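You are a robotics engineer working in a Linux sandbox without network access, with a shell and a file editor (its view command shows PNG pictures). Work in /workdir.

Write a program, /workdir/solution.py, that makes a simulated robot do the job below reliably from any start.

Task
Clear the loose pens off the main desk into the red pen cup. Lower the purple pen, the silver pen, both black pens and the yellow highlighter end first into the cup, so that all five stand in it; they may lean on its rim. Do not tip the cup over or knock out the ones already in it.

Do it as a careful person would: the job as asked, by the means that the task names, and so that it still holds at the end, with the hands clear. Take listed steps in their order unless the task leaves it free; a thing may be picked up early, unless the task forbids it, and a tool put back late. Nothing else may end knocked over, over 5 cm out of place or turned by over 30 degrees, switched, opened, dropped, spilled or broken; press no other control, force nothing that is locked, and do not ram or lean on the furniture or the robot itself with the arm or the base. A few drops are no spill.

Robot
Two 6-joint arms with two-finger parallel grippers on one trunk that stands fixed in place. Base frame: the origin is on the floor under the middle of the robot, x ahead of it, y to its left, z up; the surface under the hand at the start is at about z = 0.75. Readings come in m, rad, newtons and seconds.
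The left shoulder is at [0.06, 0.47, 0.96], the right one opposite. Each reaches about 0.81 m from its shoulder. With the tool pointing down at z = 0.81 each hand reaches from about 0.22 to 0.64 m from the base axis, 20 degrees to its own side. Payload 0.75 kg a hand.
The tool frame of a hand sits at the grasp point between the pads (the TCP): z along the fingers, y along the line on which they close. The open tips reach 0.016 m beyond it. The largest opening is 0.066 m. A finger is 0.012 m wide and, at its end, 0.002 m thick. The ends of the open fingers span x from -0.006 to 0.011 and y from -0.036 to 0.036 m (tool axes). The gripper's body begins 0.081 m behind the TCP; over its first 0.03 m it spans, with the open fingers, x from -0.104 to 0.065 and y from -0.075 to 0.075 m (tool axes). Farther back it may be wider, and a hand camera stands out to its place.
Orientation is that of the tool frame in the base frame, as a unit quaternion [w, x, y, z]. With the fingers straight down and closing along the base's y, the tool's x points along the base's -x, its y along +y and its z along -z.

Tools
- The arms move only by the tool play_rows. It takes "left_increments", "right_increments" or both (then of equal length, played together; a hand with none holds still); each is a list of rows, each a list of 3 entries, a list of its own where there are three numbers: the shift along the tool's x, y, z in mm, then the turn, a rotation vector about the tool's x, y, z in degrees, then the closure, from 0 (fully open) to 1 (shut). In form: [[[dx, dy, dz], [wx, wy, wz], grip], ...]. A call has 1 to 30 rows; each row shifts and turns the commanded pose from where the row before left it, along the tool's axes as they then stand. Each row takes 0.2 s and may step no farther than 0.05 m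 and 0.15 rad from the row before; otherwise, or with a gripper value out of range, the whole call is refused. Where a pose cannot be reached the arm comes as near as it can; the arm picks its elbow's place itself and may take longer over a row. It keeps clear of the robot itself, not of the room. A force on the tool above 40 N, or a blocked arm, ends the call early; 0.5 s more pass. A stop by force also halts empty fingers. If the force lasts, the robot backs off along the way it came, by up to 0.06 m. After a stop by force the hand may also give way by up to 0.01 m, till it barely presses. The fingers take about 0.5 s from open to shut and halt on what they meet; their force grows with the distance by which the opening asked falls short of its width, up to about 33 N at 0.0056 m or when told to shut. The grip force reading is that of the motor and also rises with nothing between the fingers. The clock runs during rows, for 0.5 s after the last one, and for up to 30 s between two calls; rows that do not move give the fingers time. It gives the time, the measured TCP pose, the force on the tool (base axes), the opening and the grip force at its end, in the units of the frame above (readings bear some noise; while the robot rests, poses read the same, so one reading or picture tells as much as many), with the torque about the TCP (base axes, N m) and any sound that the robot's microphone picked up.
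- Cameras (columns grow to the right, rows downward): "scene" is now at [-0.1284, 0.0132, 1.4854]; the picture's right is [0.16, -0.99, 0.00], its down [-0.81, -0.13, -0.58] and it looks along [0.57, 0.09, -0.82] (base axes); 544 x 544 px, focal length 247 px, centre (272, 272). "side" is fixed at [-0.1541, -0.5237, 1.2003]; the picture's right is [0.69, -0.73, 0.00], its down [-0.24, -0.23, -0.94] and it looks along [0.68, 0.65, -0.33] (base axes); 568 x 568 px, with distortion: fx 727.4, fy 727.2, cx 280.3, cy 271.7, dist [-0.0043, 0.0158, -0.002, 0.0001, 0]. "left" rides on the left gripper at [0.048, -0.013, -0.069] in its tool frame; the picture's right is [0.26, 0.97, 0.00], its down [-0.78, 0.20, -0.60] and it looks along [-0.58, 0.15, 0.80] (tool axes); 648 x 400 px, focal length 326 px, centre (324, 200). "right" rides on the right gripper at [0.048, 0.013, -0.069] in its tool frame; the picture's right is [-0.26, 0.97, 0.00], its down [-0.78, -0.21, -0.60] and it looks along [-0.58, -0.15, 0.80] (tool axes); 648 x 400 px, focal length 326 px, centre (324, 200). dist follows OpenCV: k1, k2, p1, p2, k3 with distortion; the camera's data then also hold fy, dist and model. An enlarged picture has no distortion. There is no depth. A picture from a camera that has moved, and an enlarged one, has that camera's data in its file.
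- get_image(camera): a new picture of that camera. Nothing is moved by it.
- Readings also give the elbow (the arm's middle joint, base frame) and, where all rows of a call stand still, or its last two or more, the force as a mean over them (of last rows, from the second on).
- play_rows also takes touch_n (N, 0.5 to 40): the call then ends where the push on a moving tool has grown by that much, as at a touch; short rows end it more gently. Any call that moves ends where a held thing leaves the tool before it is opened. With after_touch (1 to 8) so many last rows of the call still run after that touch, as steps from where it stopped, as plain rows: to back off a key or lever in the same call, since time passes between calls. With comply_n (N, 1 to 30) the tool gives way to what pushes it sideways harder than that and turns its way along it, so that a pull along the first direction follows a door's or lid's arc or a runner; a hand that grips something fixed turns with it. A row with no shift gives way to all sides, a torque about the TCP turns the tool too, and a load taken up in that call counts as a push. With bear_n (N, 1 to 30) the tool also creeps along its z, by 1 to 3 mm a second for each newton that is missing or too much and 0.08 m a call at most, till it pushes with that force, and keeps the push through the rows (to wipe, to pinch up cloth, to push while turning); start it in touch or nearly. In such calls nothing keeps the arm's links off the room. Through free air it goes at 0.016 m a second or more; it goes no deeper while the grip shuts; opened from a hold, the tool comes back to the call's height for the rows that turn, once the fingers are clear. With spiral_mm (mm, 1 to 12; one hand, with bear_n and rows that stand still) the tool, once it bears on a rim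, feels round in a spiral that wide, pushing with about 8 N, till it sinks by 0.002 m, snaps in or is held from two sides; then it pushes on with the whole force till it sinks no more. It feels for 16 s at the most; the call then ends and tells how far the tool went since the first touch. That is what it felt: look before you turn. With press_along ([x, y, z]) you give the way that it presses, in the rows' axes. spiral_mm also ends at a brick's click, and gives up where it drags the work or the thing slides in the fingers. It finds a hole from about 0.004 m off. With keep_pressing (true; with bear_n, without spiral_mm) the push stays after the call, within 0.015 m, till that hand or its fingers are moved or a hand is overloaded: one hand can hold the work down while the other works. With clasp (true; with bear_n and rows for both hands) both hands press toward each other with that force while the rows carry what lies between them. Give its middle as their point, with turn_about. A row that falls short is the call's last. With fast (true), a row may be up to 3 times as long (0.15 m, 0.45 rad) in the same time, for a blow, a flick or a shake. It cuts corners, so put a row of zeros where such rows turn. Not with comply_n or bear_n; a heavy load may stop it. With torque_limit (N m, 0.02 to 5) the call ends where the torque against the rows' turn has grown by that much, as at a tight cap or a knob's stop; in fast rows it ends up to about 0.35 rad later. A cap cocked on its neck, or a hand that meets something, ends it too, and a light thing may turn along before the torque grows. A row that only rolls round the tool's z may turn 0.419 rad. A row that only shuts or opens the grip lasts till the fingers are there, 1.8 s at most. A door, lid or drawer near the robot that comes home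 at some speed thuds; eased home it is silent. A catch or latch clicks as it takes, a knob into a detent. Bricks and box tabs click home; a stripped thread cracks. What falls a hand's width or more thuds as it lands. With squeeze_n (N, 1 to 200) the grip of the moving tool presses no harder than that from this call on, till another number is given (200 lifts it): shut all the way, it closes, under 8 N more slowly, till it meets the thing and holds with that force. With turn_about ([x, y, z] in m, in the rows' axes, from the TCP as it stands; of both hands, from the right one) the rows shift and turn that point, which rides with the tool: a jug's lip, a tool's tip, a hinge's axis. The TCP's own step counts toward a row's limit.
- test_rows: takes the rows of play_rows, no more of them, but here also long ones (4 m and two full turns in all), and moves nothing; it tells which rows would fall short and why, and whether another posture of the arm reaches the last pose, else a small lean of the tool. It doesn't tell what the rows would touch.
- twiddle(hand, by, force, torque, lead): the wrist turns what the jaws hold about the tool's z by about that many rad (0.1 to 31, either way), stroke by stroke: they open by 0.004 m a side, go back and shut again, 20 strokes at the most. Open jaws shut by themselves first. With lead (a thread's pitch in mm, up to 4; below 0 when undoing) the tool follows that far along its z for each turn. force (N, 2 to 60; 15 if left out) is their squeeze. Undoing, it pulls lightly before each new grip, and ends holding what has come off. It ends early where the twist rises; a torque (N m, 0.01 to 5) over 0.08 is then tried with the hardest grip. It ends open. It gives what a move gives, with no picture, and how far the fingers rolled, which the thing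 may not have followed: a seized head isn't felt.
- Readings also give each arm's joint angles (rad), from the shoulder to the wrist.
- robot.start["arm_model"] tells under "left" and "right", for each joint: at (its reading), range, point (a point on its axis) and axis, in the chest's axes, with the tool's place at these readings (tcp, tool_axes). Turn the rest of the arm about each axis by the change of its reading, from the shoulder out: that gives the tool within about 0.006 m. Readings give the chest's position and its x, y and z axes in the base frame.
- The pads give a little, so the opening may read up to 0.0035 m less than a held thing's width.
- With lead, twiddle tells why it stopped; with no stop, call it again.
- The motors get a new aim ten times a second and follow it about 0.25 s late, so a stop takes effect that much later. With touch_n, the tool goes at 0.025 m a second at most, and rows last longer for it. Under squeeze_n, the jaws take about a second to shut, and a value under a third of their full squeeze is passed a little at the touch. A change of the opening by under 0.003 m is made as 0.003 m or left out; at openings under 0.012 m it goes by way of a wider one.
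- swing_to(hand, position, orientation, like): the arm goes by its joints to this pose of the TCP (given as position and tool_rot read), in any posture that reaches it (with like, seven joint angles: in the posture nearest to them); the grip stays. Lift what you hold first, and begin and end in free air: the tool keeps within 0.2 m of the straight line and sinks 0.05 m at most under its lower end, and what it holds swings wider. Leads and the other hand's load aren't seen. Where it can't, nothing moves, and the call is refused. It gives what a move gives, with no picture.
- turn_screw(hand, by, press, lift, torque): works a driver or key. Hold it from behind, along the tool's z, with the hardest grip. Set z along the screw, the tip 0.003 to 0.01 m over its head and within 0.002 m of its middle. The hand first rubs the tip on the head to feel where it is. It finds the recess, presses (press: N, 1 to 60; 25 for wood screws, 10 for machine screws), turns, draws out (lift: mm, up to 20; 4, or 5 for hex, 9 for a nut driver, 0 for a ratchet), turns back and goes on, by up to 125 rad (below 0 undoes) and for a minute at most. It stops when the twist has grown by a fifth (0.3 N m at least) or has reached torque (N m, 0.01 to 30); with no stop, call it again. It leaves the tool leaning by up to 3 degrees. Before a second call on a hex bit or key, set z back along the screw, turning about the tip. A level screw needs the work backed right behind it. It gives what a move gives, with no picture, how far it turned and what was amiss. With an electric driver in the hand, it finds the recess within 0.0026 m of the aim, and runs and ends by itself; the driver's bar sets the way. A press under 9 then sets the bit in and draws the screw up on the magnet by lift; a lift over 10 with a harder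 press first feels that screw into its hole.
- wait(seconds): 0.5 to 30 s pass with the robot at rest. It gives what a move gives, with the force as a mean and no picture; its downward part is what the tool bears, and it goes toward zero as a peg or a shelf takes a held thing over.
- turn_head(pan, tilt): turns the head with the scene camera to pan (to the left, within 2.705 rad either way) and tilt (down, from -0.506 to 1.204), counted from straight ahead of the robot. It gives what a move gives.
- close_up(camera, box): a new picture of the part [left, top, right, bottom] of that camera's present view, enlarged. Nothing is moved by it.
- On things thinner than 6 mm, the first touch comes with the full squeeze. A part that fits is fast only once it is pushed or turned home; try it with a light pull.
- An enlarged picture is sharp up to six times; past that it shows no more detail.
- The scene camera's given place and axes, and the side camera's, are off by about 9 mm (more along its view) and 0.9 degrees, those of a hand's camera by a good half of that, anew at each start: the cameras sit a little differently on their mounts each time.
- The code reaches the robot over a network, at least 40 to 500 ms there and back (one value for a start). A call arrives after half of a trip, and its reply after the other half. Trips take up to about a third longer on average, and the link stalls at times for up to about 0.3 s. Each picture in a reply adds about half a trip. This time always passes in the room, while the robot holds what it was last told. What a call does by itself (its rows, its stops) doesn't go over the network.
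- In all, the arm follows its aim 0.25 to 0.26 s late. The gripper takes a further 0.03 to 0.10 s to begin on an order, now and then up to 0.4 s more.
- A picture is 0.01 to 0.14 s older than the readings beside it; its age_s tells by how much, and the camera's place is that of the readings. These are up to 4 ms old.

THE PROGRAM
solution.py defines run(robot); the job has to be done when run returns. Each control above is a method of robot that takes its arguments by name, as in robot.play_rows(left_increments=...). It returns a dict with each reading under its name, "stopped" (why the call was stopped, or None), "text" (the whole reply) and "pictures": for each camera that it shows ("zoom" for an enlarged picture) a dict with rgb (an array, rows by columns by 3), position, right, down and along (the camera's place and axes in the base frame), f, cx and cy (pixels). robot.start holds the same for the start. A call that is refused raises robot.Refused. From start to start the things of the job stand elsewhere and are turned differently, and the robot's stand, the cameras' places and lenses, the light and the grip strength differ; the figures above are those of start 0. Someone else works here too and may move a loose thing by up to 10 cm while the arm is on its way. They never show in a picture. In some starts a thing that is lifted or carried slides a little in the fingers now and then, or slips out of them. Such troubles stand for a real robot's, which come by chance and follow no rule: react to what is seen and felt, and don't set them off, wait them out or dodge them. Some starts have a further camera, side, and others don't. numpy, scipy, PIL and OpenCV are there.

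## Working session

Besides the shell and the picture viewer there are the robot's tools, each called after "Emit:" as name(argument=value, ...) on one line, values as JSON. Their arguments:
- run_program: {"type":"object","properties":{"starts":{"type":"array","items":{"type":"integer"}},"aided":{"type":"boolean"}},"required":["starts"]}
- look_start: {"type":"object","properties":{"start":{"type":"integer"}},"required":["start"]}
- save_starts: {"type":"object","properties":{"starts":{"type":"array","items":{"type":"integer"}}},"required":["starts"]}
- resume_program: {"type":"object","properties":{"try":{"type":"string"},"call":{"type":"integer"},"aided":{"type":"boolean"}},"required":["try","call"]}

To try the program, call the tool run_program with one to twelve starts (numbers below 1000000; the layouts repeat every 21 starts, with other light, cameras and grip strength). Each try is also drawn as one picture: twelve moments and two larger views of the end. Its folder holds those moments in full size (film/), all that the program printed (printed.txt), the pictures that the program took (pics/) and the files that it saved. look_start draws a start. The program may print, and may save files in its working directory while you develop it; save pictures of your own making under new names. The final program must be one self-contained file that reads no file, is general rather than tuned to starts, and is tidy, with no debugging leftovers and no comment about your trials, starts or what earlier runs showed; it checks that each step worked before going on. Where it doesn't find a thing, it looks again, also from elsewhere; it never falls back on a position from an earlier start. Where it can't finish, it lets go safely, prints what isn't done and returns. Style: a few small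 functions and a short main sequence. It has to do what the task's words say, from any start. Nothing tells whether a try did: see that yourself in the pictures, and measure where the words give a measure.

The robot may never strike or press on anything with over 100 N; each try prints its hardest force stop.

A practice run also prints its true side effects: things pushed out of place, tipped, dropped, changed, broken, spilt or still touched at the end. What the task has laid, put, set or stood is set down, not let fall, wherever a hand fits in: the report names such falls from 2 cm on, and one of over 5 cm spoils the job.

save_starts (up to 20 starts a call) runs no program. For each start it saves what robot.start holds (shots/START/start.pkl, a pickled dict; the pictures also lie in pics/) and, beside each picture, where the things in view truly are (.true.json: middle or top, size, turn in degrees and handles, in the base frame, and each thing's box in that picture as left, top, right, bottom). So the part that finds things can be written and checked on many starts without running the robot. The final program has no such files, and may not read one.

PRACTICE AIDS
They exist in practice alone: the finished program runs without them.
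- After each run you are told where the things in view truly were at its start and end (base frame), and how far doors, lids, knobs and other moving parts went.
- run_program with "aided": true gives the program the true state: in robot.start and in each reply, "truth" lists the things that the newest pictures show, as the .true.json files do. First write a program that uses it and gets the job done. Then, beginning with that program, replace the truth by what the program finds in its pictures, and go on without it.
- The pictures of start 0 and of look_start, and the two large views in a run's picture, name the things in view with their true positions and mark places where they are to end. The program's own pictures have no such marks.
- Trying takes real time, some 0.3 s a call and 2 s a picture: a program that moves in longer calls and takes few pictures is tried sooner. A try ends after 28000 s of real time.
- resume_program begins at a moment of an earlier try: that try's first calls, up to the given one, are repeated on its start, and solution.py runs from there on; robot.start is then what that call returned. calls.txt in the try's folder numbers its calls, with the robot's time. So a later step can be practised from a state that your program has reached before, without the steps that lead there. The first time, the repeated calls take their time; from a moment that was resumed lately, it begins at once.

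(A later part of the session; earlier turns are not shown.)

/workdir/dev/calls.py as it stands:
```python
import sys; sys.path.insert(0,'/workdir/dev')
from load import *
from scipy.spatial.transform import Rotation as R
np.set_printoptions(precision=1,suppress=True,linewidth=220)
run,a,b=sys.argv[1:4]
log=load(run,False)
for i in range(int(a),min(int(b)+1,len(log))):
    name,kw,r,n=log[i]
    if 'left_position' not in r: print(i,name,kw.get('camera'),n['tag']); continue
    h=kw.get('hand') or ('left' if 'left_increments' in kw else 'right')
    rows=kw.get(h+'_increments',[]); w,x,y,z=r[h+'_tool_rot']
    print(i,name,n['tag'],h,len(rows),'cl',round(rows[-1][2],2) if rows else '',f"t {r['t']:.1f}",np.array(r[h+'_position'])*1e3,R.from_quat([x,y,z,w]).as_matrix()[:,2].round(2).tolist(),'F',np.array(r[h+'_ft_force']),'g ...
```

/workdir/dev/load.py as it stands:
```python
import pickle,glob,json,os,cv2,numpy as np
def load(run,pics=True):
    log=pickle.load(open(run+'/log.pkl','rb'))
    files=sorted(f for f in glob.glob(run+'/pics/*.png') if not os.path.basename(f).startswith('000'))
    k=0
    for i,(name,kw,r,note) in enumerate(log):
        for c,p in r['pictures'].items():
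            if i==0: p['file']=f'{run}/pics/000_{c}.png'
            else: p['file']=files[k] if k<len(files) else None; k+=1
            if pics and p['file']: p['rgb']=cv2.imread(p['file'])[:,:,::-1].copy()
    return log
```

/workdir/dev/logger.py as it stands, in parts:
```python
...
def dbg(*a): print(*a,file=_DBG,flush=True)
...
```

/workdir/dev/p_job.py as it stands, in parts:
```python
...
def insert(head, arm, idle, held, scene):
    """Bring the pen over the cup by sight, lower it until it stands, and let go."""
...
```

```bash
cd /workdir; cat > dev/short.sh <<'E'
#!/bin/sh
for r in "$@"; do echo "== $r"; grep -v "^  !\(pick\|insert\)" $r/dbg.txt | sed 's/\[(.purple.*//; s/\[(.silver.*//; s/\[(.black.*//; s/\[(.yellow.*//; s/ end True//; s/  */ /g' | cut -c1-170 | awk '/^ pic .* trace/{printf "%s |", $0; next} {print}'; done
E
chmod +x dev/short.sh; dev/short.sh runs/010_start2 runs/010_start4 runs/010_start7
```

```text
== runs/010_start2
SURVEY t 10.3 cup [0.52 0.015 0.75 ] 
 true cup [0.544, 0.029, 0.795] -50.0 0 []
PLAN purple left stub 21 tilt 30 roll 7 at [0.548 0.187 0.755] az -4 cost 4.8
 pic 7 trace 0.54 d [ 3. 29.] yaw -0 z 0.7550 | pic 8 trace 0.45 d [11. 2.] yaw -0 z 0.7550 | pic 9 trace 0.43 d [ 5. -2.] yaw -0 z 0.7534 | pic 10 trace 0.40 d [1. 1.] yaw -2 z 0.7533 | picked gap 0.009
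 pic 12 held d [-29. -23. -20.] tip [-38. -20. 125.] axis [-0.18 0.03 -0.98] err [ 1. 0. -7.] true foot 0.88
 pic 14 held d [ 2. -1. -1.] tip [ -6. 3. 145.] axis [-0.21 0.02 -0.98] err [ 3. 0. -7.] true foot 0.901
 pic 16 held d [-1. -0. 2.] tip [-14. 4. 145.] axis [-0.2 0.02 -0.98] err [ 3. -0. -6.] true foot 0.899
 released -0.003438706756592744 [([-7.0, 5.0], [0.754, 0.894])]
SURVEY t 85.1 cup [0.52 0.015 0.75 ] 
 true cup [0.544, 0.029, 0.795] -50.0 0 [([11.0, -4.0], [0.754, 0.875])]
PLAN silver left stub 21 tilt 30 roll 0 at [0.382 0.106 0.755] az 4 cost 3.7
 pic 25 trace 0.46 d [12. 26.] yaw 3 z 0.7550 | pic 26 trace 0.73 d [16. -5.] yaw 2 z 0.7550 | pic 27 trace 0.65 d [1. 1.] yaw -3 z 0.7523 | picked gap 0.009
 !sight_held call 68 pic 29: the held pen is not where it should be
TROUBLE the held pen is not where it should be
SURVEY t 145.6 cup [0.52 0.015 0.75 ] 
 true cup [0.544, 0.029, 0.795] -50.0 0 [([11.0, -4.0], [0.754, 0.875])]
PLAN silver left stub 21 tilt 30 roll 0 at [0.384 0.103 0.755] az 1 cost 3.7
 pic 36 trace 0.37 d [15. 26.] yaw 5 z 0.7550 | pic 37 trace 0.76 d [11. -4.] yaw -0 z 0.7550 |TROUBLE stopped in row 6 (left hand): the force on the tool passed its limit at 42 N (the readings are from after the stop); the commanded pose is now the measured one
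SURVEY t 173.0 cup [0.52 0.015 0.75 ] 
 true cup [0.544, 0.029, 0.795] -50.0 0 [([11.0, -4.0], [0.754, 0.875])]
PLAN silver left stub 21 tilt 30 roll 0 at [0.384 0.103 0.755] az 1 cost 3.7
 pic 44 trace 0.26 d [ 7. 30.] yaw 1 z 0.7550 | pic 45 trace 0.20 d [12. -2.] yaw -1 z 0.7550 | !sight_lying call 105 pic 45: the pen is not where it was
TROUBLE the pen is not where it was
SURVEY t 198.9 cup [0.52 0.015 0.75 ] 
 true cup [0.544, 0.029, 0.795] -50.0 0 [([11.0, -4.0], [0.754, 0.875])]
PLAN silver left stub 21 tilt 30 roll 0 at [0.384 0.103 0.755] az 1 cost 3.7
 pic 52 trace 0.28 d [ 8. 32.] yaw -0 z 0.7550 | pic 53 trace 0.17 d [12. -4.] yaw -0 z 0.7550 | !sight_lying call 121 pic 53: the pen is not where it was
TROUBLE the pen is not where it was
SURVEY t 224.9 cup [0.52 0.015 0.75 ] 
 true cup [0.544, 0.029, 0.795] -50.0 0 [([11.0, -4.0], [0.754, 0.875])]
PLAN silver left stub 21 tilt 30 roll 0 at [0.384 0.103 0.755] az 1 cost 3.7
 pic 60 trace 0.25 d [ 8. 31.] yaw -0 z 0.7550 | pic 61 trace 0.18 d [12. -3.] yaw -0 z 0.7550 | !sight_lying call 137 pic 61: the pen is not where it was
TROUBLE the pen is not where it was
SURVEY t 250.8 cup [0.52 0.015 0.75 ] 
 true cup [0.544, 0.029, 0.795] -50.0 0 [([11.0, -4.0], [0.754, 0.875])]
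PLAN silver left stub 21 tilt 30 roll 0 at [0.384 0.103 0.755] az 1 cost 3.7
 pic 68 trace 0.24 d [ 8. 31.] yaw -0 z 0.7550 | pic 69 trace 0.18 d [12. -3.] yaw -0 z 0.7550 | !sight_lying call 153 pic 69: the pen is not where it was
TROUBLE the pen is not where it was
SURVEY t 276.5 cup [0.52 0.015 0.75 ] 
 true cup [0.544, 0.029, 0.795] -50.0 0 [([11.0, -4.0], [0.754, 0.875])]
PLAN silver left stub 21 tilt 30 roll 0 at [0.384 0.103 0.755] az 1 cost 3.7
 pic 76 trace 0.32 d [ 7. 32.] yaw -0 z 0.7550 | pic 77 trace 0.17 d [13. -4.] yaw -0 z 0.7550 | !sight_lying call 169 pic 77: the pen is not where it was
TROUBLE the pen is not where it was
== runs/010_start4
SURVEY t 17.0 cup [ 0.45 -0.014 0.75 ] 
 true cup [0.446, -0.021, 0.795] -150.0 0 []
PLAN purple left stub 21 tilt 20 roll 0 at [0.5 0.187 0.755] az -72 cost 4.5
 pic 7 trace 0.98 d [ 8. -3.] yaw -0 z 0.7550 | pic 8 trace 0.98 d [-1. -1.] yaw -0 z 0.7550 | pic 9 trace 0.94 d [-2. -1.] yaw -0 z 0.7566 | picked gap 0.0091
 pic 11 held d [3. 3. 3.] tip [ -7. 1. 165.] axis [-0.07 -0.02 -1. ] err [-8. -2. -1.] true foot 0.916
 pic 13 held d [-4. 0. 5.] tip [-15. -1. 169.] axis [-0.23 -0.02 -0.97] err [-11. -1. 5.] true foot 0.914
 released 0.0030497950005667933 [([14.0, 0.0], [0.754, 0.89])]
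SURVEY t 86.3 cup [ 0.45 -0.015 0.75 ] 
 true cup [0.446, -0.022, 0.795] -150.0 0 [([21.0, 0.0], [0.754, 0.887])]
PLAN silver left stub 21 tilt 30 roll 0 at [0.352 0.054 0.755] az 26 cost 3.7
 pic 22 trace 0.77 d [-16. -13.] yaw -1 z 0.7550 | pic 23 trace 0.79 d [0. 2.] yaw -0 z 0.7550 | pic 24 trace 0.51 d [-1. 0.] yaw 1 z 0.7551 | pic 25 trace 0.49 d [1. 0.] yaw -0 z 0.7551 | picked gap 0.0091
 pic 27 held d [-22. 3. 11.] tip [-33. 2. 163.] axis [ 0.02 -0.01 -1. ] err [-38. -1. 21.] true foot 0.892
 pic 29 held d [-20. 3. 14.] tip [-33. 3. 168.] axis [ 0.04 -0.04 -1. ] err [-70. -0. 44.] true foot 0.877
 pic 31 held d [-21. 8. 7.] tip [-33. 6. 161.] axis [ 0.02 -0.06 -1. ] err [-94. -1. 68.] true foot 0.853
 pic 33 held d [-18. 9. 8.] tip [-32. 7. 162.] axis [ 0.04 -0.09 -1. ] err [-114. -3. 78.] true foot 0.845
TROUBLE the cup is out of reach
SURVEY t 169.6 cup [ 0.449 -0.015 0.75 ] 
 true cup [0.445, -0.022, 0.795] -150.0 0 [([11.0, -8.0], [0.753, 0.877])]
PLAN silver left stub 21 tilt 30 roll 0 at [0.358 0.048 0.755] az 27 cost 3.8
 pic 40 trace 0.86 d [-16. -11.] yaw -1 z 0.7550 | pic 41 trace 0.78 d [0. 1.] yaw -0 z 0.7550 | pic 42 trace 0.52 d [-0. 2.] yaw -0 z 0.7550 | pic 43 trace 0.48 d [-1. -3.] yaw 1 z 0.7550 | picked gap 0.0091
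 pic 45 held d [-22. 3. 9.] tip [-33. 1. 161.] axis [ 0.03 -0.02 -1. ] err [-39. -1. 18.] true foot 0.894
 pic 47 held d [-20. 5. 34.] tip [-32. 7. 181.] axis [ 0.02 -0.02 -1. ] err [-70. -1. 61.] true foot 0.874
 pic 49 held d [-19. 6. -9.] tip [-31. 6. 137.] axis [ 0.02 -0.06 -1. ] err [-90. -1. 66.] true foot 0.831
 pic 51 held d [-18. 10. 13.] tip [-33. 8. 162.] axis [ 0.01 -0.1 -0.99] err [-108. -2. 89.] true foot 0.836
TROUBLE the cup is out of reach
SURVEY t 253.8 cup [ 0.454 -0.011 0.75 ] 
 true cup [0.451, -0.018, 0.795] -156.0 0 [([10.0, -9.0], [0.753, 0.877])]
PLAN silver left stub 21 tilt 30 roll 0 at [0.359 0.043 0.755] az 28 cost 3.8
 pic 58 trace 0.80 d [-16. -11.] yaw -0 z 0.7550 | pic 59 trace 0.68 d [0. 1.] yaw -0 z 0.7550 | pic 60 trace 0.49 d [0. 0.] yaw -0 z 0.7549 | picked gap 0.0091
 pic 62 held d [-23. 3. 10.] tip [-37. 1. 155.] axis [ 0.05 -0.01 -1. ] err [-40. -1. 23.] true foot 0.882
 pic 64 held d [-23. 4. 16.] tip [-37. 2. 156.] axis [ 0.02 -0.04 -1. ] err [-72. -1. 49.] true foot 0.861
 pic 66 held d [-23. 8. 7.] tip [-36. 7. 147.] axis [ 0.04 -0.06 -1. ] err [-99. -2. 71.] true foot 0.836
 pic 68 held d [-23. 11. 21.] tip [-52. 5. 167.] axis [ 0.01 -0.12 -0.99] err [-119. -4. 95.] true foot 0.833
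TROUBLE the cup is out of reach
SURVEY t 331.0 cup [ 0.472 -0.007 0.75 ] 
 true cup [0.468, -0.014, 0.795] -156.0 0 [([9.0, -9.0], [0.753, 0.877])]
PLAN silver left stub 21 tilt 30 roll 0 at [0.362 0.037 0.755] az 29 cost 3.8
 pic 75 trace 0.66 d [-18. -12.] yaw 2 z 0.7550 | pic 76 trace 0.51 d [-2. 2.] yaw -2 z 0.7550 | pic 77 trace 0.56 d [-1. -7.] yaw -0 z 0.7631 | pic 78 trace 0.50 d [ 2. -6.] yaw 6 z 0.7557 |TROUBLE stopped in row 3 (left hand): the force on the tool passed its limit at 40 N (the readings are from after the stop); the commanded pose is now the measured one
SURVEY t 377.5 cup [ 0.472 -0.007 0.75 ] 
 true cup [0.468, -0.014, 0.795] -156.0 0 [([9.0, -9.0], [0.753, 0.877])]
PLAN silver right stub 21 tilt 30 roll 0 at [0.375 0.021 0.755] az 39 cost 4.0
 pic 85 trace 0.83 d [-10. -0.] yaw 3 z 0.7550 | pic 86 trace 0.74 d [-1. -1.] yaw -0 z 0.7550 | pic 87 trace 0.47 d [-6. 2.] yaw 5 z 0.7581 | pic 88 trace 0.49 d [3. 3.] yaw -2 z 0.7581 | picked gap 0.009
 pic 90 held d [ 0. 11. -1.] tip [ -8. 12. 160.] axis [-0.28 0.07 -0.96] err [ 4. -1. -4.] true foot 0.912
 pic 92 held d [ 1. -3. -2.] tip [-10. -0. 159.] axis [-0.19 -0.01 -0.98] err [ 4. -2. -4.] true foot 0.912
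 released 0.0004831271481804426 [([9.0, -9.0], [0.753, 0.877]), ([8.0, 6.0], [0.758, 0.898])]
SURVEY t 454.4 cup [ 0.471 -0.007 0.75 ] 
 true cup [0.468, -0.014, 0.795] -156.0 0 [([9.0, -9.0], [0.753, 0.877]), ([20.0, 10.0], [0.753, 0.89])]
PLAN black right stub 21 tilt 30 roll 0 at [ 0.358 -0.177 0.755] az -9 cost 3.5
 pic 101 trace 0.49 d [-5. 1.] yaw 1 z 0.7550 | pic 102 trace 0.43 d [-4. -3.] yaw -1 z 0.7550 | pic 103 trace 0.36 d [-5. -0.] yaw -1 z 0.7565 | pic 104 trace 0.37 d [-1. 0.] yaw -0 z 0.7563 | picked gap 0.009
 pic 106 held d [-2. 9. 3.] tip [ -9. 9. 155.] axis [-0.21 0.05 -0.98] err [-4. -1. -2.] true foot 0.906
 pic 108 held d [ 0. -0. -0.] tip [ -8. -0. 152.] axis [-0.22 0.01 -0.98] err [-3. -1. -3.] true foot 0.904
 released -0.0018836101841589433 [([10.0, -7.0], [0.753, 0.876]), ([24.0, 10.0], [0.754, 0.893]), ([20.0, 2.0], [0.754, 0.893])]
SURVEY t 529.6 cup [ 0.476 -0.01 0.75 ] 
 true cup [0.472, -0.016, 0.795] -149.0 0 [([9.0, -7.0], [0.754, 0.875]), ([-18.0, 12.0], [0.753, 0.884]), ([-10.0, 4.0], [0.754, 0.894])]
PLAN black right stub 21 tilt 30 roll -7 at [ 0.332 -0.273 0.755] az 18 cost 5.1
 pic 117 trace 0.67 d [-14. 5.] yaw 3 z 0.7550 | pic 118 trace 0.64 d [-5. -3.] yaw 2 z 0.7550 |TROUBLE stopped in row 6 (right hand): the force on the tool passed its limit at 47 N (the readings are from after the stop); the commanded pose is now the measured one
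== runs/010_start7
SURVEY t 17.0 cup [ 0.415 -0.014 0.75 ] 
 true cup [0.412, -0.024, 0.795] -74.0 0 []
PLAN purple left stub 21 tilt 30 roll 0 at [0.335 0.159 0.755] az -8 cost 3.8
 pic 7 trace 0.76 d [ 3. -26.] yaw -3 z 0.7550 | pic 8 trace 0.85 d [-5. 2.] yaw -0 z 0.7550 | pic 9 trace 0.53 d [-6. 1.] yaw -0 z 0.7562 | pic 10 trace 0.51 d [-1. -1.] yaw -0 z 0.7561 | picked gap 0.009
 pic 12 held d [ 4. 11. 7.] tip [ -6. 10. 176.] axis [-0.22 -0.05 -0.97] err [-1. -0. -1.] true foot 0.926
 pic 14 held d [-0. 1. -2.] tip [-11. 1. 166.] axis [-0.19 -0.01 -0.98] err [-1. 1. -2.] true foot 0.918
 released 0.010712790536145825 [([11.0, 0.0], [0.765, 0.905])]
SURVEY t 91.8 cup [ 0.415 -0.014 0.75 ] 
 true cup [0.412, -0.024, 0.795] -74.0 0 [([22.0, -5.0], [0.753, 0.89])]
PLAN silver left stub 21 tilt 38 roll 0 at [0.395 0.112 0.755] az 2 cost 4.3
 pic 23 trace 0.29 d [ 2. -36.] yaw -2 z 0.7550 | pic 24 trace 0.62 d [2. 9.] yaw -2 z 0.7550 | pic 25 trace 0.58 d [1. 1.] yaw -0 z 0.7575 | picked gap 0.009
 pic 27 held d [-31. 13. 58.] tip [-42. 13. 223.] axis [-0.48 -0.02 -0.88] err [-20. -0. 29.] true foot 0.937
 pic 29 held d [-35. -5. 53.] tip [-47. -6. 218.] axis [-0.5 -0.08 -0.86] err [-43. 3. 66.] true foot 0.893
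 pic 31 held d [ 18. -17. 31.] tip [ 6. -17. 196.] axis [ 0.37 -0.14 -0.92] err [-83. 4. 78.] true foot 0.867
 !sight_held call 76 pic 33: the held pen is not where it should be
TROUBLE the held pen is not where it should be
SURVEY t 167.7 cup [ 0.392 -0.016 0.75 ] 
 true cup [0.389, -0.027, 0.795] -64.0 0 [([23.0, 0.0], [0.753, 0.89])]
PLAN silver left stub 21 tilt 38 roll -7 at [0.396 0.105 0.755] az 1 cost 5.3
 pic 40 trace 0.26 d [ -4. -20.] yaw -2 z 0.7550 | pic 41 trace 0.43 d [ 0. -11.] yaw -1 z 0.7550 | pic 42 trace 0.51 d [-1. -1.] yaw -0 z 0.7676 | pic 43 trace 0.44 d [ 8. -1.] yaw -1 z 0.7589 | picked gap 0.0086
 pic 45 held d [ 2. 13. 7.] tip [ -7. 11. 156.] axis [-0.19 -0.02 -0.98] err [-5. -1. -3.] true foot 0.909
 pic 47 held d [-1. -1. -5.] tip [-10. -2. 143.] axis [-0.19 -0.01 -0.98] err [-6. -1. -8.] true foot 0.901
 released 0.037233933985430734 [([23.0, 0.0], [0.753, 0.89]), ([16.0, -3.0], [0.798, 0.937])]
SURVEY t 243.0 cup [ 0.392 -0.016 0.75 ] 
 true cup [0.389, -0.026, 0.795] -64.0 0 [([17.0, -4.0], [0.754, 0.882]), ([-9.0, 13.0], [0.754, 0.878])]
PLAN black right stub 21 tilt 30 roll 0 at [ 0.435 -0.374 0.755] az 101 cost 3.4
 pic 56 trace 0.60 d [-15. 8.] yaw -0 z 0.7550 | pic 57 trace 0.54 d [ 0. -4.] yaw 3 z 0.7550 | pic 58 trace 0.48 d [0. 1.] yaw -2 z 0.7551 | picked gap 0.009
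 pic 60 held d [-2. 13. -3.] tip [-13. 14. 162.] axis [-0.19 0.01 -0.98] err [-5. 1. -1.] true foot 0.912
 pic 62 held d [-0. 0. -0.] tip [-13. 3. 168.] axis [-0.2 0.01 -0.98] err [-5. 1. -2.] true foot 0.918
 released 0.01636771362673484 [([18.0, -7.0], [0.754, 0.883]), ([-10.0, 14.0], [0.753, 0.88]), ([10.0, -1.0], [0.769, 0.908])]
SURVEY t 309.7 cup [ 0.39 -0.014 0.75 ] 
 true cup [0.388, -0.023, 0.795] -66.0 0 [([18.0, -7.0], [0.754, 0.883]), ([-10.0, 14.0], [0.753, 0.88]), ([21.0, 6.0], [0.753, 0.888])]
PLAN black right stub 21 tilt 30 roll 0 at [ 0.491 -0.221 0.755] az 64 cost 3.8
 pic 71 trace 0.57 d [-18. 2.] yaw 3 z 0.7550 | pic 72 trace 0.57 d [ 1. -2.] yaw -0 z 0.7550 | pic 73 trace 0.64 d [ 1. -2.] yaw -0 z 0.7549 | picked gap 0.009
 pic 75 held d [-2. 16. 1.] tip [-13. 17. 165.] axis [-0.2 0.05 -0.98] err [-3. 2. 2.] true foot 0.912
 pic 77 held d [ 0. -0. 1.] tip [-11. 1. 159.] axis [-0.2 0. -0.98] err [-4. 1. 2.] true foot 0.906
 released 0.025625590297866267 [([18.0, -7.0], [0.754, 0.883]), ([-7.0, 16.0], [0.753, 0.879]), ([8.0, 1.0], [0.774, 0.914]), ([21.0, 6.0], [0.753, 0.888])]
SURVEY t 371.3 cup [ 0.39 -0.013 0.75 ] 
 true cup [0.388, -0.023, 0.795] -66.0 0 [([17.0, -7.0], [0.754, 0.883]), ([-7.0, 16.0], [0.753, 0.879]), ([11.0, 0.0], [0.753, 0.886]), ([19.0, 7.0], [0.753, 0.886])]
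PLAN yellow right stub 18 tilt 10 roll 0 at [ 0.351 -0.169 0.757] az 44 cost 5.0
 pic 86 trace 0.78 d [-10. -8.] yaw 2 z 0.7570 | pic 87 trace 0.73 d [-0. 1.] yaw -0 z 0.7570 | pic 88 trace 0.48 d [ 0. -3.] yaw 8 z 0.7581 | picked gap 0.014
 pic 90 held d [-1. 12. 1.] tip [-13. 12. 164.] axis [-0.23 0.03 -0.97] err [-3. -0. -4.] true foot 0.915
 pic 92 held d [-0. 0. -2.] tip [-14. -1. 162.] axis [-0.2 0.01 -0.98] err [-2. -0. -7.] true foot 0.916
 released 0.010137403328914999 [([14.0, -11.0], [0.754, 0.88]), ([2.0, 20.0], [0.753, 0.882]), ([15.0, 2.0], [0.754, 0.889]), ([18.0, 12.0], [0.753, 0.886]), ([-2.0, -4.0
SURVEY t 440.3 cup [ 0.39 -0.012 0.75 ] []
 true cup [0.388, -0.022, 0.795] -67.0 0 [([14.0, -10.0], [0.754, 0.879]), ([2.0, 20.0], [0.753, 0.882]), ([17.0, 4.0], [0.754, 0.888]), ([15.0, 15.0], [0.753, 0.883]), (
```

```bash
cd /workdir; dev/short.sh runs/010_start9 runs/010_start6 runs/010_start16 | grep -v "^ true cup" | cut -c1-330 | grep -v "^ *\(File\|Traceback\|~\|\^\)" | head -150
```

```text
== runs/010_start9
SURVEY t 15.2 cup [0.481 0.016 0.75 ] 
PLAN purple left stub 21 tilt 20 roll 0 at [0.477 0.182 0.755] az -15 cost 4.5
 pic 7 trace 0.94 d [-1. 15.] yaw -0 z 0.7550 | pic 8 trace 0.92 d [2. 2.] yaw -0 z 0.7550 | pic 9 trace 0.69 d [1. 0.] yaw -0 z 0.7539 | pic 10 trace 0.71 d [0. 0.] yaw -0 z 0.7540 | pic 11 trace 0.70 d [0. 0.] yaw -0 z 0.7541 |TROUBLE the fingers did not come down astride the pen
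SURVEY t 67.1 cup [0.48 0.016 0.75 ] 
PLAN purple left stub 21 tilt 20 roll 0 at [0.477 0.183 0.755] az -15 cost 4.5
 pic 18 trace 0.92 d [-2. 15.] yaw -0 z 0.7550 | pic 19 trace 0.78 d [2. 2.] yaw -0 z 0.7550 | pic 20 trace 0.70 d [2. 0.] yaw -0 z 0.7541 | pic 21 trace 0.70 d [0. 0.] yaw -0 z 0.7541 | picked gap 0.0092
 pic 23 held d [-11. -22. -4.] tip [-20. -20. 134.] axis [-0.12 -0.05 -0.99] err [-4. 1. -1.] true foot 0.884
 pic 25 held d [-1. -0. 5.] tip [-11. 5. 140.] axis [-0.19 0.02 -0.98] err [-8. 1. 3.] true foot 0.885
 pic 27 held d [ 0. -0. 1.] tip [-10. 6. 138.] axis [-0.18 0.02 -0.98] err [-7. 0. 4.] true foot 0.883
 pic 29 held d [ 2. 0. -5.] tip [-10. 4. 133.] axis [-0.16 0.01 -0.99] err [-7. 1. -1.] true foot 0.884
 pic 31 held d [-1. -0. 3.] tip [-11. 3. 138.] axis [-0.19 0.01 -0.98] err [-7. 0. 3.] true foot 0.884
 released 0.005403707287132134 [([11.0, 5.0], [0.754, 0.892])]
SURVEY t 159.2 cup [0.481 0.015 0.75 ] 
PLAN silver left stub 21 tilt 30 roll 0 at [0.346 0.081 0.755] az 8 cost 3.7
 pic 40 trace 0.34 d [ 3. 18.] yaw -5 z 0.7550 | pic 41 trace 0.65 d [ 2. -1.] yaw -0 z 0.7550 | pic 42 trace 0.45 end False d [42. -0.] yaw 8 z 0.7391 | pic 43 trace 0.33 end False d [17. 7.] yaw 6 z 0.7321 | pic 44 trace 0.12 d [33. 7.] yaw 9 z 0.7176 | !sight_lying call 105 pic 44: the pen is not where it was
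TROUBLE the pen is not where it was
SURVEY t 219.0 cup [0.481 0.015 0.75 ] 
PLAN silver left stub 21 tilt 30 roll 0 at [0.346 0.081 0.755] az 8 cost 3.7
 pic 51 trace 0.37 d [ 4. 17.] yaw -2 z 0.7550 | pic 52 trace 0.66 d [-2. -2.] yaw -0 z 0.7550 | pic 53 trace 0.33 end False d [20. 7.] yaw -14 z 0.7336 | pic 54 trace 0.05 d [-9. 18.] yaw -14 z 0.6936 | !sight_lying call 129 pic 54: the pen is not where it was
TROUBLE the pen is not where it was
 grasp=pick(arm,grasp)
 try: r=f(*a,**k)
 grasp = sight_lying(arm, grasp, 0.014)
 try: r=f(*a,**k)
 raise Trouble("the pen is not where it was")
<run_path>.Trouble: the pen is not where it was

During handling of the above exception, another exception occurred:

 try: _run(r)
 withdraw(arm)
 arm.move(arm.pos + UP * (CARRY_HEIGHT - arm.pos[2]))
 self._follow([self.joints] + [inverse(self.hand, self.pos + (pos - self.pos) * s, self.rot @ turn(spin * s))
 for s in np.arange(1, count + 1) / count])
 self._play([row for aim in aims for row in self._rows_to(aim)] + self._still(2))
 self._read(self.robot.play_rows(**{self.hand + "_increments": rows[first:first + 30]}, **options))
 raise Trouble(reply["stopped"])
<run_path>.Trouble: stopped in row 3 (left hand): the force on the tool passed its limit at 40 N (the readings are from after the stop); the commanded pose is now the mea

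== runs/010_start6
SURVEY t 15.9 cup [ 0.567 -0.041 0.75 ] 
PLAN purple left stub 21 tilt 10 roll 7 at [0.499 0.152 0.755] az -24 cost 6.3
 pic 7 trace 0.95 end False d [-18. 9.] yaw -0 z 0.7550 | pic 8 trace 0.92 end False d [-5. -1.] yaw -0 z 0.7550 | pic 9 trace 0.70 end False d [-10. -2.] yaw -0 z 0.7556 | picked gap 0.0093
 pic 11 held d [-5. -7. 49.] tip [-16. -8. 213.] axis [-0.69 -0.03 -0.73] err [5. 2. 7.] true foot 0.937
 pic 13 held d [33. -0. -9.] tip [ 22. -1. 157.] axis [ 0.34 -0.04 -0.94] err [-6. 2. 9.] true foot 0.897
 pic 15 held d [-20. -1. 25.] tip [-30. -2. 190.] axis [-0.82 -0.02 -0.58] err [18. 1. -4.] true foot 0.914
 pic 17 held d [-10. 3. 29.] tip [-22. 1. 193.] axis [-0.8 0.02 -0.59] err [42. -0. 26.] true foot 0.897
TROUBLE the cup is out of reach
SURVEY t 85.0 cup [ 0.567 -0.041 0.75 ] 
PLAN purple left stub 21 tilt 10 roll 7 at [0.497 0.149 0.755] az -25 cost 6.2
 pic 24 trace 0.95 d [-18. 9.] yaw -0 z 0.7550 | pic 25 trace 0.91 d [-0. -1.] yaw -0 z 0.7550 | pic 26 trace 0.72 d [ 1. -2.] yaw -0 z 0.7554 | picked gap 0.009
 pic 28 held d [19. -8. 10.] tip [ 9. -8. 167.] axis [ 0.06 -0.06 -1. ] err [-20. 2. 2.] true foot 0.913
 pic 30 held d [-1. -4. 6.] tip [-10. -5. 166.] axis [-0.17 -0.06 -0.98] err [-21. 3. 8.] true foot 0.91
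 pic 32 held d [ 0. -0. 0.] tip [-10. -2. 159.] axis [-0.19 -0.02 -0.98] err [-21. 3. 7.] true foot 0.904
 released 0.008505745915443733 [([20.0, -2.0], [0.753, 0.887])]
SURVEY t 152.0 cup [ 0.573 -0.043 0.75 ] 
PLAN silver right stub 21 tilt 30 roll 0 at [0.411 0.03 0.755] az 15 cost 4.1
 pic 41 trace 0.40 d [-2. 5.] yaw 3 z 0.7550 | pic 42 trace 0.37 d [-5. 1.] yaw -0 z 0.7550 | pic 43 trace 0.40 d [-6. 10.] yaw -0 z 0.7561 | pic 44 trace 0.56 d [15. 1.] yaw 2 z 0.7563 | pic 45 trace 0.57 d [7. 0.] yaw -0 z 0.7558 | picked gap 0.0093
 pic 47 held d [ 22. -11. 25.] tip [ 13. -9. 171.] axis [-0.32 0.04 -0.95] err [ 8. 0. -9.] true foot 0.927
 pic 49 held d [ -1. -2. -11.] tip [-12. -0. 138.] axis [-0.2 0.01 -0.98] err [ 4. 1. -15.] true foot 0.901
 released -0.011235837353319119 [([22.0, -4.0], [0.753, 0.889]), ([3.0, -1.0], [0.754, 0.894])]
SURVEY t 229.3 cup [ 0.575 -0.052 0.75 ] 
PLAN black right stub 21 tilt 30 roll 0 at [ 0.381 -0.244 0.755] az -36 cost 3.4
 pic 58 trace 0.70 d [-8. 4.] yaw 3 z 0.7550 | pic 59 trace 0.66 d [-9. -1.] yaw -0 z 0.7550 | pic 60 trace 0.59 d [-6. 1.] yaw -0 z 0.7564 | pic 61 trace 0.59 d [-1. 1.] yaw -0 z 0.7579 | picked gap 0.0093
 pic 63 held d [ 16. -10. 3.] tip [ 4. -12. 152.] axis [-0.32 0.04 -0.95] err [ 8. -1. -6.] true foot 0.905
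 pic 65 held d [ 9. -4. -9.] tip [ -3. -3. 138.] axis [ 0.06 -0.01 -1. ] err [ -2. -1. -10.] true foot 0.898
 pic 67 held d [3. 7. 6.] tip [ -8. 7. 153.] axis [ 0.04 0.03 -1. ] err [-16. 1. -9.] true foot 0.915
 pic 69 held d [-10. 4. 13.] tip [-22. 4. 161.] axis [-0.55 0.09 -0.83] err [ 5. -1. -7.] true foot 0.911
 pic 71 held d [ 13. -6. -13.] tip [ 0. -7. 135.] axis [-0.01 0.03 -1. ] err [ 1. -0. -9.] true foot 0.893
TROUBLE the pen did not come over the cup
SURVEY t 301.3 cup [ 0.575 -0.052 0.75 ] 
PLAN black right stub 21 tilt 30 roll 0 at [ 0.383 -0.243 0.755] az -38 cost 3.4
 pic 78 trace 0.73 d [-8. 4.] yaw 5 z 0.7550 | pic 79 trace 0.67 d [-8. -1.] yaw -0 z 0.7550 | pic 80 trace 0.61 d [-7. 1.] yaw -0 z 0.7581 | pic 81 trace 0.60 d [-1. -0.] yaw -0 z 0.7577 | picked gap 0.0093
 pic 83 held d [ 16. -10. 5.] tip [ 5. -11. 152.] axis [-0.32 0.04 -0.95] err [ 8. -1. -6.] true foot 0.905
 pic 85 held d [ 10. -3. -11.] tip [ -3. -4. 132.] axis [ 0.1 -0.01 -1. ] err [ -3. -0. -12.] true foot 0.894
 pic 87 held d [-5. 11. 15.] tip [-15. 11. 161.] axis [-0.47 0.12 -0.88] err [ 6. -1. -8.] true foot 0.914
 pic 89 held d [ 13. -9. -13.] tip [ 2. -12. 131.] axis [ 0.07 0. -1. ] err [ -1. 0. -11.] true foot 0.892
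 pic 91 held d [2. 6. 8.] tip [ -9. 5. 153.] axis [ 0.08 0.02 -1. ] err [-19. 1. -9.] true foot 0.913
TROUBLE the pen did not come over the cup
SURVEY t 374.9 cup [ 0.575 -0.052 0.75 ] 
PLAN black right stub 21 tilt 30 roll 0 at [ 0.385 -0.24 0.755] az -39 cost 3.4
 pic 98 trace 0.70 d [-8. 3.] yaw 5 z 0.7550 | pic 99 trace 0.66 d [-8. -1.] yaw -0 z 0.7550 |TROUBLE stopped in row 6 (right hand): the force on the tool passed its limit at 42 N (the readings are from after the stop); the commanded pose is now the measured one
SURVEY t 402.0 cup [ 0.575 -0.052 0.75 ] 
PLAN black right stub 21 tilt 30 roll 0 at [ 0.385 -0.24 0.755] az -39 cost 3.4
 pic 106 trace 0.71 d [-4. 3.] yaw 2 z 0.7550 | pic 107 trace 0.67 d [-7. -2.] yaw -0 z 0.7550 | pic 108 trace 0.54 d [-11. 1.] yaw 2 z 0.7582 | pic 109 trace 0.61 d [-1. 1.] yaw -0 z 0.7581 | pic 110 trace 0.60 d [-1. 1.] yaw -0 z 0.7582 |TROUBLE the fingers did not come down astride the pen
SURVEY t 451.2 cup [ 0.575 -0.052 0.75 ] 
PLAN black right stub 21 tilt 30 roll 0 at [ 0.386 -0.239 0.755] az -40 cost 3.4
 pic 117 trace 0.70 d [-4. 4.] yaw 2 z 0.7550 | pic 118 trace 0.67 d [-8. -2.] yaw -0 z 0.7550 | pic 119 trace 0.53 d [-10. 1.] yaw 2 z 0.7580 | pic 120 trace 0.61 d [-2. 1.] yaw -0 z 0.7583 | pic 121 trace 0.62 d [-0. 2.] yaw -0 z 0.7581 |TROUBLE the fingers did not come down astride the pen
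== runs/010_start16
SURVEY t 13.2 cup [0.484 0.07 0.75 ] 
PLAN purple left stub 21 tilt 30 roll 0 at [0.423 0.176 0.755] az 8 cost 3.7
 pic 7 trace 0.89 end False d [-24. -1.] yaw -1 z 0.7550 | pic 8 trace 0.84 end False d [-13. 1.] yaw -0 z 0.7550 | pic 9 trace 0.69 end False d [-18. 4.] yaw -2 z 0.7539 | pic 10 trace 0.66 end False d [-18. -1.] yaw 1 z 0.7540 | picked gap 0.0092
 pic 12 held d [ 7. 1. 15.] tip [ -4. -0. 177.] axis [-0.19 -0.01 -0.98] err [-6. -0. 2.] true foot 0.924
 pic 14 held d [ 7. -0. -8.] tip [ -4. -0. 149.] axis [-0.09 0. -1. ] err [-5. -2. -6.] true foot 0.904
 pic 16 held d [-8. -1. 13.] tip [-18. -1. 176.] axis [-0.34 -0.02 -0.94] err [-5. -1. 4.] true foot 0.919
 pic 18 held d [ 10. 1. -12.] tip [ -2. 1. 146.] axis [-0.05 0.01 -1. ] err [-4. -1. -7.] true foot 0.903
 pic 20 held d [-9. -2. 13.] tip [-19. -1. 176.] axis [-0.35 -0.05 -0.94] err [-5. -1. 3.] true foot 0.92
TROUBLE the pen did not come over the cup
SURVEY t 86.8 cup [0.484 0.07 0.75 ] 
PLAN purple left stub 21 tilt 30 roll 0 at [0.42 0.177 0.755] az 5 cost 3.6
 pic 27 trace 0.86 d [-24. -3.] yaw -0 z 0.7550 | pic 28 trace 0.81 d [2. 1.] yaw -0 z 0.7550 | pic 29 trace 0.67 d [2. 2.] yaw -0 z 0.7538 | pic 30 trace 0.64 d [0. 0.] yaw -0 z 0.7538 | picked gap 0.0092
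 pic 32 held d [ 3. 0. -7.] tip [ -8. -0. 155.] axis [-0.19 -0.01 -0.98] err [-6. -1. 1.] true foot 0.903
 released 0.004736677693975014 [([9.0, -2.0], [0.758, 0.897])]
SURVEY t 151.4 cup [0.484 0.07 0.75 ] 
PLAN silver left stub 21 tilt 38 roll -13 at [0.473 0.134 0.755] az 5 cost 20.0
 pic 41 trace 0.25 end False d [-31. -6.] yaw -0 z 0.7550 | pic 42 trace 0.26 end False d [-18. -4.] yaw 6 z 0.7550 | pic 43 trace 0.66 d [-21. 6.] yaw -7 z 0.7662 | !sight_lying call 102 pic 43: the pen is not where it was
TROUBLE the pen is not where it was
SURVEY t 181.8 cup [0.498 0.052 0.75 ] 
PLAN silver left stub 21 tilt 38 roll -13 at [0.475 0.133 0.755] az 5 cost 12.3
 pic 50 trace 0.25 d [-27. -5.] yaw -0 z 0.7550 | pic 51 trace 0.37 d [ 1. -2.] yaw 6 z 0.7550 | pic 52 trace 0.64 d [2. 3.] yaw -5 z 0.7568 | picked gap 0.0083
 pic 54 held d [-12. -2. 5.] tip [-24. 0. 147.] axis [ 0.11 0.02 -0.99] err [-42. -3. 19.] true foot 0.878
 pic 56 held d [-14. -1. 4.] tip [-26. -0. 150.] axis [ 0.08 -0.05 -1. ] err [-70. -9. 33.] true foot 0.872
 pic 58 held d [-14. 1. 0.] tip [-24. 3. 146.] axis [ 0.09 -0.04 -1. ] err [-88. -10. 37.] true foot 0.866
 pic 60 held d [-11. -1. 2.] tip [-24. 1. 148.] axis [ 0.1 -0.06 -0.99] err [-96. -13. 35.] true foot 0.869
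 pic 62 held d [-18. 7. 39.] tip [-28. 8. 184.] axis [ 0.06 -0.08 -1. ] err [-113. -14. 80.] true foot 0.862
TROUBLE the pen did not come over the cup
SURVEY t 248.2 cup [0.498 0.052 0.75 ] 
PLAN silver left stub 21 tilt 38 roll -13 at [0.479 0.125 0.755] az 5 cost 13.8
 pic 69 trace 0.36 d [-29. -5.] yaw -0 z 0.7550 | pic 70 trace 0.44 d [1. 5.] yaw 1 z 0.7550 | pic 71 trace 0.58 d [ 1. -2.] yaw -0 z 0.7573 | pic 72 trace 0.45 d [15. -4.] yaw 2 z 0.7571 | pic 73 trace 0.66 d [ 1. -1.] yaw -0 z 0.7571 |TROUBLE the fingers did not come down astride the pen
SURVEY t 294.7 cup [0.499 0.05 0.75 ] 
PLAN silver left stub 21 tilt 38 roll -13 at [0.484 0.114 0.755] az 10 cost 19.4
 pic 80 trace 0.52 d [19. 5.] yaw -2 z 0.7550 | pic 81 trace 0.41 d [-30. -0.] yaw -0 z 0.7550 | !sight_lying call 187 pic 81: the pen is not where it was
TROUBLE the pen is not where it was
SURVEY t 319.7 cup [0.499 0.05 0.75 ] 
PLAN silver left stub 21 tilt 38 roll -13 at [0.484 0.114 0.755] az 10 cost 19.4
 pic 88 trace 0.50 d [-1. 5.] yaw -2 z 0.7550 | pic 89 trace 0.37 d [-24. 1.] yaw -0 z 0.7550 | !sight_lying call 203 pic 89: the pen is not where it was
TROUBLE the pen is not where it was
SURVEY t 344.7 cup [0.499 0.05 0.75 ] 
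PLAN silver left stub 21 tilt 38 roll -13 at [0.484 0.114 0.755] az 10 cost 19.4
 pic 96 trace 0.47 d [23. 5.] yaw -2 z 0.7550 | pic 97 trace 0.38 end False d [-34. -2.] yaw 1 z 0.7550 | pic 98 trace 0.66 end False d [-29. -2.] yaw -0 z 0.7573 | pic 99 trace 0.55 end False d [-25. -3.] yaw -0 z 0.7573 | picked gap 0.008
 pic 101 held d [-22. -3. 40.] tip [-67. 9. 181.] axis [ 0.1 0.01 -1. ] err [-62. -5. 8.] true foot 0.922
 !sight_held call 235 pic 103: the held pen is not where it should be
TROUBLE the held pen is not where it should be
```

```bash
cd /workdir; python3 - <<'E'
import sys; sys.path.insert(0,'dev')
from load import *
for s in (2,4,6,9):
    log=load(f'runs/010_start{s}',False)
    print(s,[i for i,l in enumerate(log) if l[2].get('stopped')])
E
python3 dev/calls.py runs/010_start2 82 90 | cut -c1-200;  python3 dev/calls.py runs/010_start9 14 33| cut -c1-200; python3 dev/calls.py runs/010_start6 218 252| cut -c1-200; python3 dev/calls.py runs/010_start4 279 287| cut -c1-200
```

```text
2 [89]
4 [190, 285]
6 [227]
9 [131]
82 get_image right survey
83 play_rows grip left 3 cl 0.61 t 149.2 [ 377.9  340.5 1018.2] [0.17, -0.36, -0.92] F [10.4 -4.5 -0.3] gap 0.0259 0.0 [0.2, -0.21, 2.0, 0.36, 1.13, -1.09] 
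84 play_rows swing left 26 cl 0.61 t 155.1 [326.1 101.7 917.9] [0.51, 0.01, -0.86] F [-1.7  7.6  2.1] gap 0.0259 0.2 [1.16, 0.28, 1.78, -0.62, 0.95, 1.51] 
85 play_rows move left 6 cl 0.61 t 157.0 [328.2 104.3 838. ] [0.51, 0.02, -0.86] F [-0.2 -1.9  5.5] gap 0.0259 0.0 [1.15, 0.43, 1.86, -0.74, 0.78, 1.69] 
86 get_image left sight_lying
87 play_rows move left 7 cl 0.61 t 159.4 [394.5 131.1 788.9] [0.51, 0.05, -0.86] F [-7.4  8.7  5.6] gap 0.0259 0.0 [0.98, 0.58, 1.81, -0.83, 0.66, 1.71] 
88 get_image left sight_lying
89 play_rows move left 7 cl 0.61 t 161.6 [419.3 130.6 763. ] [0.5, 0.07, -0.86] F [ 0.5 -4.2  5.6] gap 0.0248 0.1 [0.94, 0.68, 1.72, -0.83, 0.64, 1.68] stopped in row 6 (left hand): the force on the t
90 play_rows grip left 3 cl 0.58 t 162.9 [419.2 131.8 763.1] [0.5, 0.07, -0.86] F [-0.4 -5.1  4.8] gap 0.0266 0.2 [0.94, 0.68, 1.72, -0.84, 0.64, 1.68] 
14 play_rows move left 7 cl 0.61 t 25.2 [442.7 193.8 875.7] [0.35, -0.08, -0.93] F [ 1.6 -2.7  6.4] gap 0.026 0.0 [0.7, 0.34, 1.8, -0.26, 0.7, 0.61] 
15 get_image left sight_lying
16 play_rows move left 7 cl 0.61 t 28.1 [485.8 199.2 814.7] [0.34, -0.07, -0.94] F [-12.4   7.7   4.5] gap 0.026 0.1 [0.62, 0.54, 1.7, -0.26, 0.59, 0.55] 
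17 get_image left sight_lying
18 play_rows move left 7 cl 0.61 t 31.0 [508.2 196.7 784.1] [0.34, -0.08, -0.94] F [-13.3   8.4   5.2] gap 0.026 0.1 [0.6, 0.65, 1.61, -0.24, 0.56, 0.51] 
19 play_rows press left 13 cl 0.61 t 34.5 [510.2 195.  767.2] [0.35, -0.08, -0.93] F [-13.    8.5   9.6] gap 0.0258 0.0 [0.6, 0.69, 1.61, -0.26, 0.51, 0.53] 
20 get_image left sight_lying
21 play_rows move left 8 cl 0.61 t 37.6 [493.6 198.6 800.6] [0.34, -0.08, -0.94] F [13.5 -8.5 -7.8] gap 0.026 0.1 [0.61, 0.58, 1.68, -0.25, 0.56, 0.54] 
22 play_rows move left 6 cl 0.61 t 39.6 [509.9 195.7 779.8] [0.34, -0.08, -0.94] F [-13.6   7.8   4.7] gap 0.026 0.1 [0.6, 0.66, 1.61, -0.25, 0.55, 0.52] 
23 play_rows press left 13 cl 0.61 t 43.1 [511.9 194.9 767.3] [0.35, -0.08, -0.93] F [-16.3  10.1  12.3] gap 0.0258 0.0 [0.6, 0.69, 1.6, -0.26, 0.52, 0.53] 
24 get_image left sight_lying
25 play_rows move left 8 cl 0.61 t 46.2 [494.5 198.9 796.2] [0.34, -0.08, -0.94] F [13.2 -9.8 -8.4] gap 0.026 0.0 [0.61, 0.59, 1.68, -0.26, 0.56, 0.54] 
26 play_rows move left 5 cl 0.61 t 48.0 [510.  196.8 773.7] [0.34, -0.08, -0.94] F [-14.9  10.3   3.7] gap 0.026 0.1 [0.6, 0.68, 1.61, -0.25, 0.54, 0.53] 
27 play_rows press left 13 cl 0.61 t 51.5 [510.8 196.6 767.4] [0.34, -0.08, -0.94] F [-12.9   7.9  13.1] gap 0.0258 0.1 [0.59, 0.69, 1.6, -0.26, 0.53, 0.53] 
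28 get_image left sight_lying
29 play_rows move left 8 cl 0.61 t 54.7 [492.9 199.7 788.4] [0.34, -0.07, -0.94] F [ 15.6 -10.3  -7.3] gap 0.026 0.1 [0.61, 0.61, 1.68, -0.26, 0.54, 0.54] 
30 play_rows grip left 3 cl 0.58 t 57.0 [491.4 199.3 787.9] [0.33, -0.08, -0.94] F [-2.7  0.7  0.4] gap 0.029 0.1 [0.61, 0.61, 1.68, -0.25, 0.54, 0.53] 
31 play_rows move left 11 cl 0.58 t 60.1 [492.4 203.  927. ] [0.34, -0.06, -0.94] F [-0.5  1.1 -9. ] gap 0.029 0.0 [0.61, 0.37, 1.56, -0.18, 0.9, 0.43] 
32 play_rows grip left 3 cl 0.0 t 62.6 [491.9 202.8 927.3] [0.34, -0.07, -0.94] F [-3.9  2.3 -1.5] gap 0.066 0.1 [0.61, 0.36, 1.56, -0.18, 0.9, 0.43] 
33 play_rows swing left 18 cl 0.0 t 67.1 [ 380.7  342.8 1026.2] [0.14, -0.38, -0.92] F [13.2 -3.5  1.5] gap 0.066 0.1 [0.18, -0.18, 1.95, 0.38, 1.19, -1.21] 
218 close_up scene survey
219 get_image left survey
220 get_image right survey
221 play_rows grip right 3 cl 0.61 t 378.5 [ 379.6 -342.4 1016.8] [0.23, 0.35, -0.91] F [ 8.4  2.9 -1.4] gap 0.0258 0.2 [0.21, -0.24, 2.04, 0.34, 1.05, -0.9] 
222 play_rows swing right 27 cl 0.61 t 384.5 [ 341.1 -203.6  920.8] [0.4, -0.3, -0.87] F [ -5.3 -11.3  -0.1] gap 0.0258 0.1 [1.02, 0.21, 1.87, -0.57, 1.18, 1.96] 
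223 play_rows move right 6 cl 0.61 t 386.4 [ 342.6 -201.6  842.7] [0.4, -0.3, -0.87] F [1.  1.9 6.3] gap 0.0258 0.0 [1.02, 0.37, 1.94, -0.64, 0.98, 2.12] 
224 get_image right sight_lying
225 play_rows move right 6 cl 0.61 t 388.5 [ 378.5 -225.3  790.2] [0.42, -0.27, -0.87] F [0.1 2.6 4.3] gap 0.0258 0.1 [0.9, 0.48, 1.99, -0.78, 0.78, 2.1] 
226 get_image right sight_lying
227 play_rows move right 6 cl 0.61 t 390.6 [ 381.7 -226.3  770.7] [0.42, -0.26, -0.87] F [-3.7 -2.9  4.1] gap 0.0267 1.6 [0.9, 0.53, 1.99, -0.83, 0.73, 2.14] stopped in row 6 (right hand): the force o
228 play_rows grip right 3 cl 0.58 t 391.9 [ 381.6 -226.2  770.8] [0.42, -0.26, -0.87] F [-1.3  0.4  3.4] gap 0.0267 2.4 [0.9, 0.53, 1.99, -0.83, 0.73, 2.15] 
229 play_rows move right 12 cl 0.58 t 394.9 [ 381.9 -224.   947.5] [0.44, -0.25, -0.87] F [ 3.7  5.8 -5.1] gap 0.0291 0.0 [0.9, 0.15, 1.85, -0.58, 1.12, 1.75] 
230 play_rows grip right 3 cl 0.0 t 396.4 [ 382.1 -224.1  947.8] [0.44, -0.24, -0.87] F [ 2.5  4.7 -6.2] gap 0.066 0.0 [0.9, 0.15, 1.85, -0.58, 1.12, 1.75] 
231 play_rows swing right 25 cl 0.0 t 402.0 [ 377.9 -342.6 1043.8] [0.24, 0.35, -0.9] F [12.1  3.7  3.1] gap 0.066 0.1 [0.21, -0.26, 1.97, 0.33, 1.13, -0.87] 
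232 close_up scene survey
233 close_up scene survey
234 get_image scene survey
235 close_up scene survey
236 get_image left survey
237 get_image right survey
238 play_rows grip right 3 cl 0.61 t 405.5 [ 377.2 -342.8 1043.7] [0.24, 0.35, -0.9] F [11.2  4.2 -0.6] gap 0.0261 0.0 [0.21, -0.27, 1.98, 0.33, 1.13, -0.87] 
239 play_rows swing right 27 cl 0.61 t 411.6 [ 339.1 -202.2  947.4] [0.4, -0.3, -0.87] F [ -5.2 -11.1  -1.3] gap 0.0261 0.1 [1.02, 0.17, 1.83, -0.55, 1.24, 1.92] 
240 play_rows move right 8 cl 0.61 t 413.8 [ 342.  -200.6  868.1] [0.4, -0.29, -0.87] F [0.  1.1 6.3] gap 0.0261 0.1 [1.02, 0.31, 1.92, -0.61, 1.04, 2.06] 
241 get_image right sight_lying
242 play_rows move right 7 cl 0.61 t 416.1 [ 379.9 -227.1  816.9] [0.42, -0.28, -0.86] F [0.3 1.6 5.7] gap 0.0261 0.1 [0.9, 0.42, 1.97, -0.73, 0.85, 2.08] 
243 get_image right sight_lying
244 play_rows move right 8 cl 0.61 t 418.6 [ 396.5 -240.5  789.1] [0.42, -0.28, -0.86] F [-7.7 -5.8  5.6] gap 0.0261 0.1 [0.84, 0.49, 1.97, -0.79, 0.77, 2.1] 
245 play_rows press right 13 cl 0.61 t 421.9 [ 397.3 -240.3  771.6] [0.42, -0.28, -0.86] F [-9.2 -6.3  8.6] gap 0.027 2.4 [0.84, 0.54, 1.97, -0.83, 0.74, 2.15] 
246 get_image right sight_lying
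247 play_rows move right 8 cl 0.61 t 424.4 [ 368.9 -220.5  810.3] [0.42, -0.26, -0.87] F [ 9.3  9.8 -8.8] gap 0.0261 0.0 [0.93, 0.43, 1.99, -0.74, 0.83, 2.08] 
248 play_rows move right 7 cl 0.61 t 426.4 [ 389.3 -232.5  791.4] [0.43, -0.26, -0.86] F [-7.2 -6.5  6.5] gap 0.0261 0.0 [0.87, 0.48, 1.99, -0.8, 0.76, 2.1] 
249 play_rows press right 13 cl 0.61 t 429.7 [ 390.  -231.9  771.5] [0.43, -0.26, -0.86] F [-8.8 -7.  10.1] gap 0.027 2.2 [0.87, 0.54, 1.98, -0.85, 0.73, 2.15] 
250 get_image right sight_lying
251 play_rows move right 8 cl 0.61 t 432.2 [ 370.2 -217.7  807.9] [0.42, -0.26, -0.87] F [ 3.3  2.5 -9.8] gap 0.0261 0.1 [0.93, 0.44, 1.98, -0.74, 0.83, 2.08] 
252 play_rows move right 7 cl 0.61 t 434.2 [ 388.7 -230.7  791. ] [0.43, -0.27, -0.86] F [-6.9 -6.8  5.2] gap 0.0261 0.0 [0.88, 0.48, 1.98, -0.8, 0.77, 2.1] 
279 play_rows grip right 3 cl 0.61 t 534.0 [ 383.4 -342.7 1020.4] [0.11, 0.4, -0.91] F [10.8  3.2  0. ] gap 0.026 0.1 [0.15, -0.16, 1.94, 0.42, 1.2, -1.27] 
280 play_rows swing right 25 cl 0.61 t 539.7 [ 277.7 -279.7  922.1] [0.52, 0.07, -0.85] F [ 8.3 11.  -0.9] gap 0.026 0.1 [1.0, -0.31, 2.49, -0.66, 0.7, 1.12] 
281 play_rows move right 7 cl 0.61 t 541.9 [ 279.4 -277.5  844.8] [0.52, 0.08, -0.85] F [1.4 1.5 6.6] gap 0.026 0.0 [0.99, -0.06, 2.6, -1.12, 0.45, 1.65] 
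282 get_image right sight_lying
283 play_rows move right 6 cl 0.61 t 544.3 [ 314.4 -267.   793.6] [0.52, 0.1, -0.85] F [-7.  -5.7  6.1] gap 0.026 0.1 [0.88, 0.21, 2.53, -1.72, 0.34, 2.13] 
284 get_image right sight_lying
285 play_rows move right 6 cl 0.61 t 546.6 [ 332.2 -265.2  768.3] [0.5, 0.12, -0.85] F [-4.  -1.2  6.1] gap 0.0254 0.1 [0.81, 0.34, 2.49, -2.06, 0.32, 2.37] stopped in row 6 (right hand): the force on
286 play_rows grip right 3 cl 0.58 t 548.0 [ 333.3 -264.7  769.2] [0.51, 0.13, -0.85] F [ 3.  -0.1  3.5] gap 0.0285 0.1 [0.81, 0.34, 2.49, -2.1, 0.33, 2.42] 
287 play_rows move right 12 cl 0.58 t 551.2 [ 333.2 -266.8  942.7] [0.52, 0.13, -0.84] F [  2.   -1.3 -11. ] gap 0.0285 0.0 [0.81, -0.24, 2.35, -0.53, 0.6, 0.76] 
```

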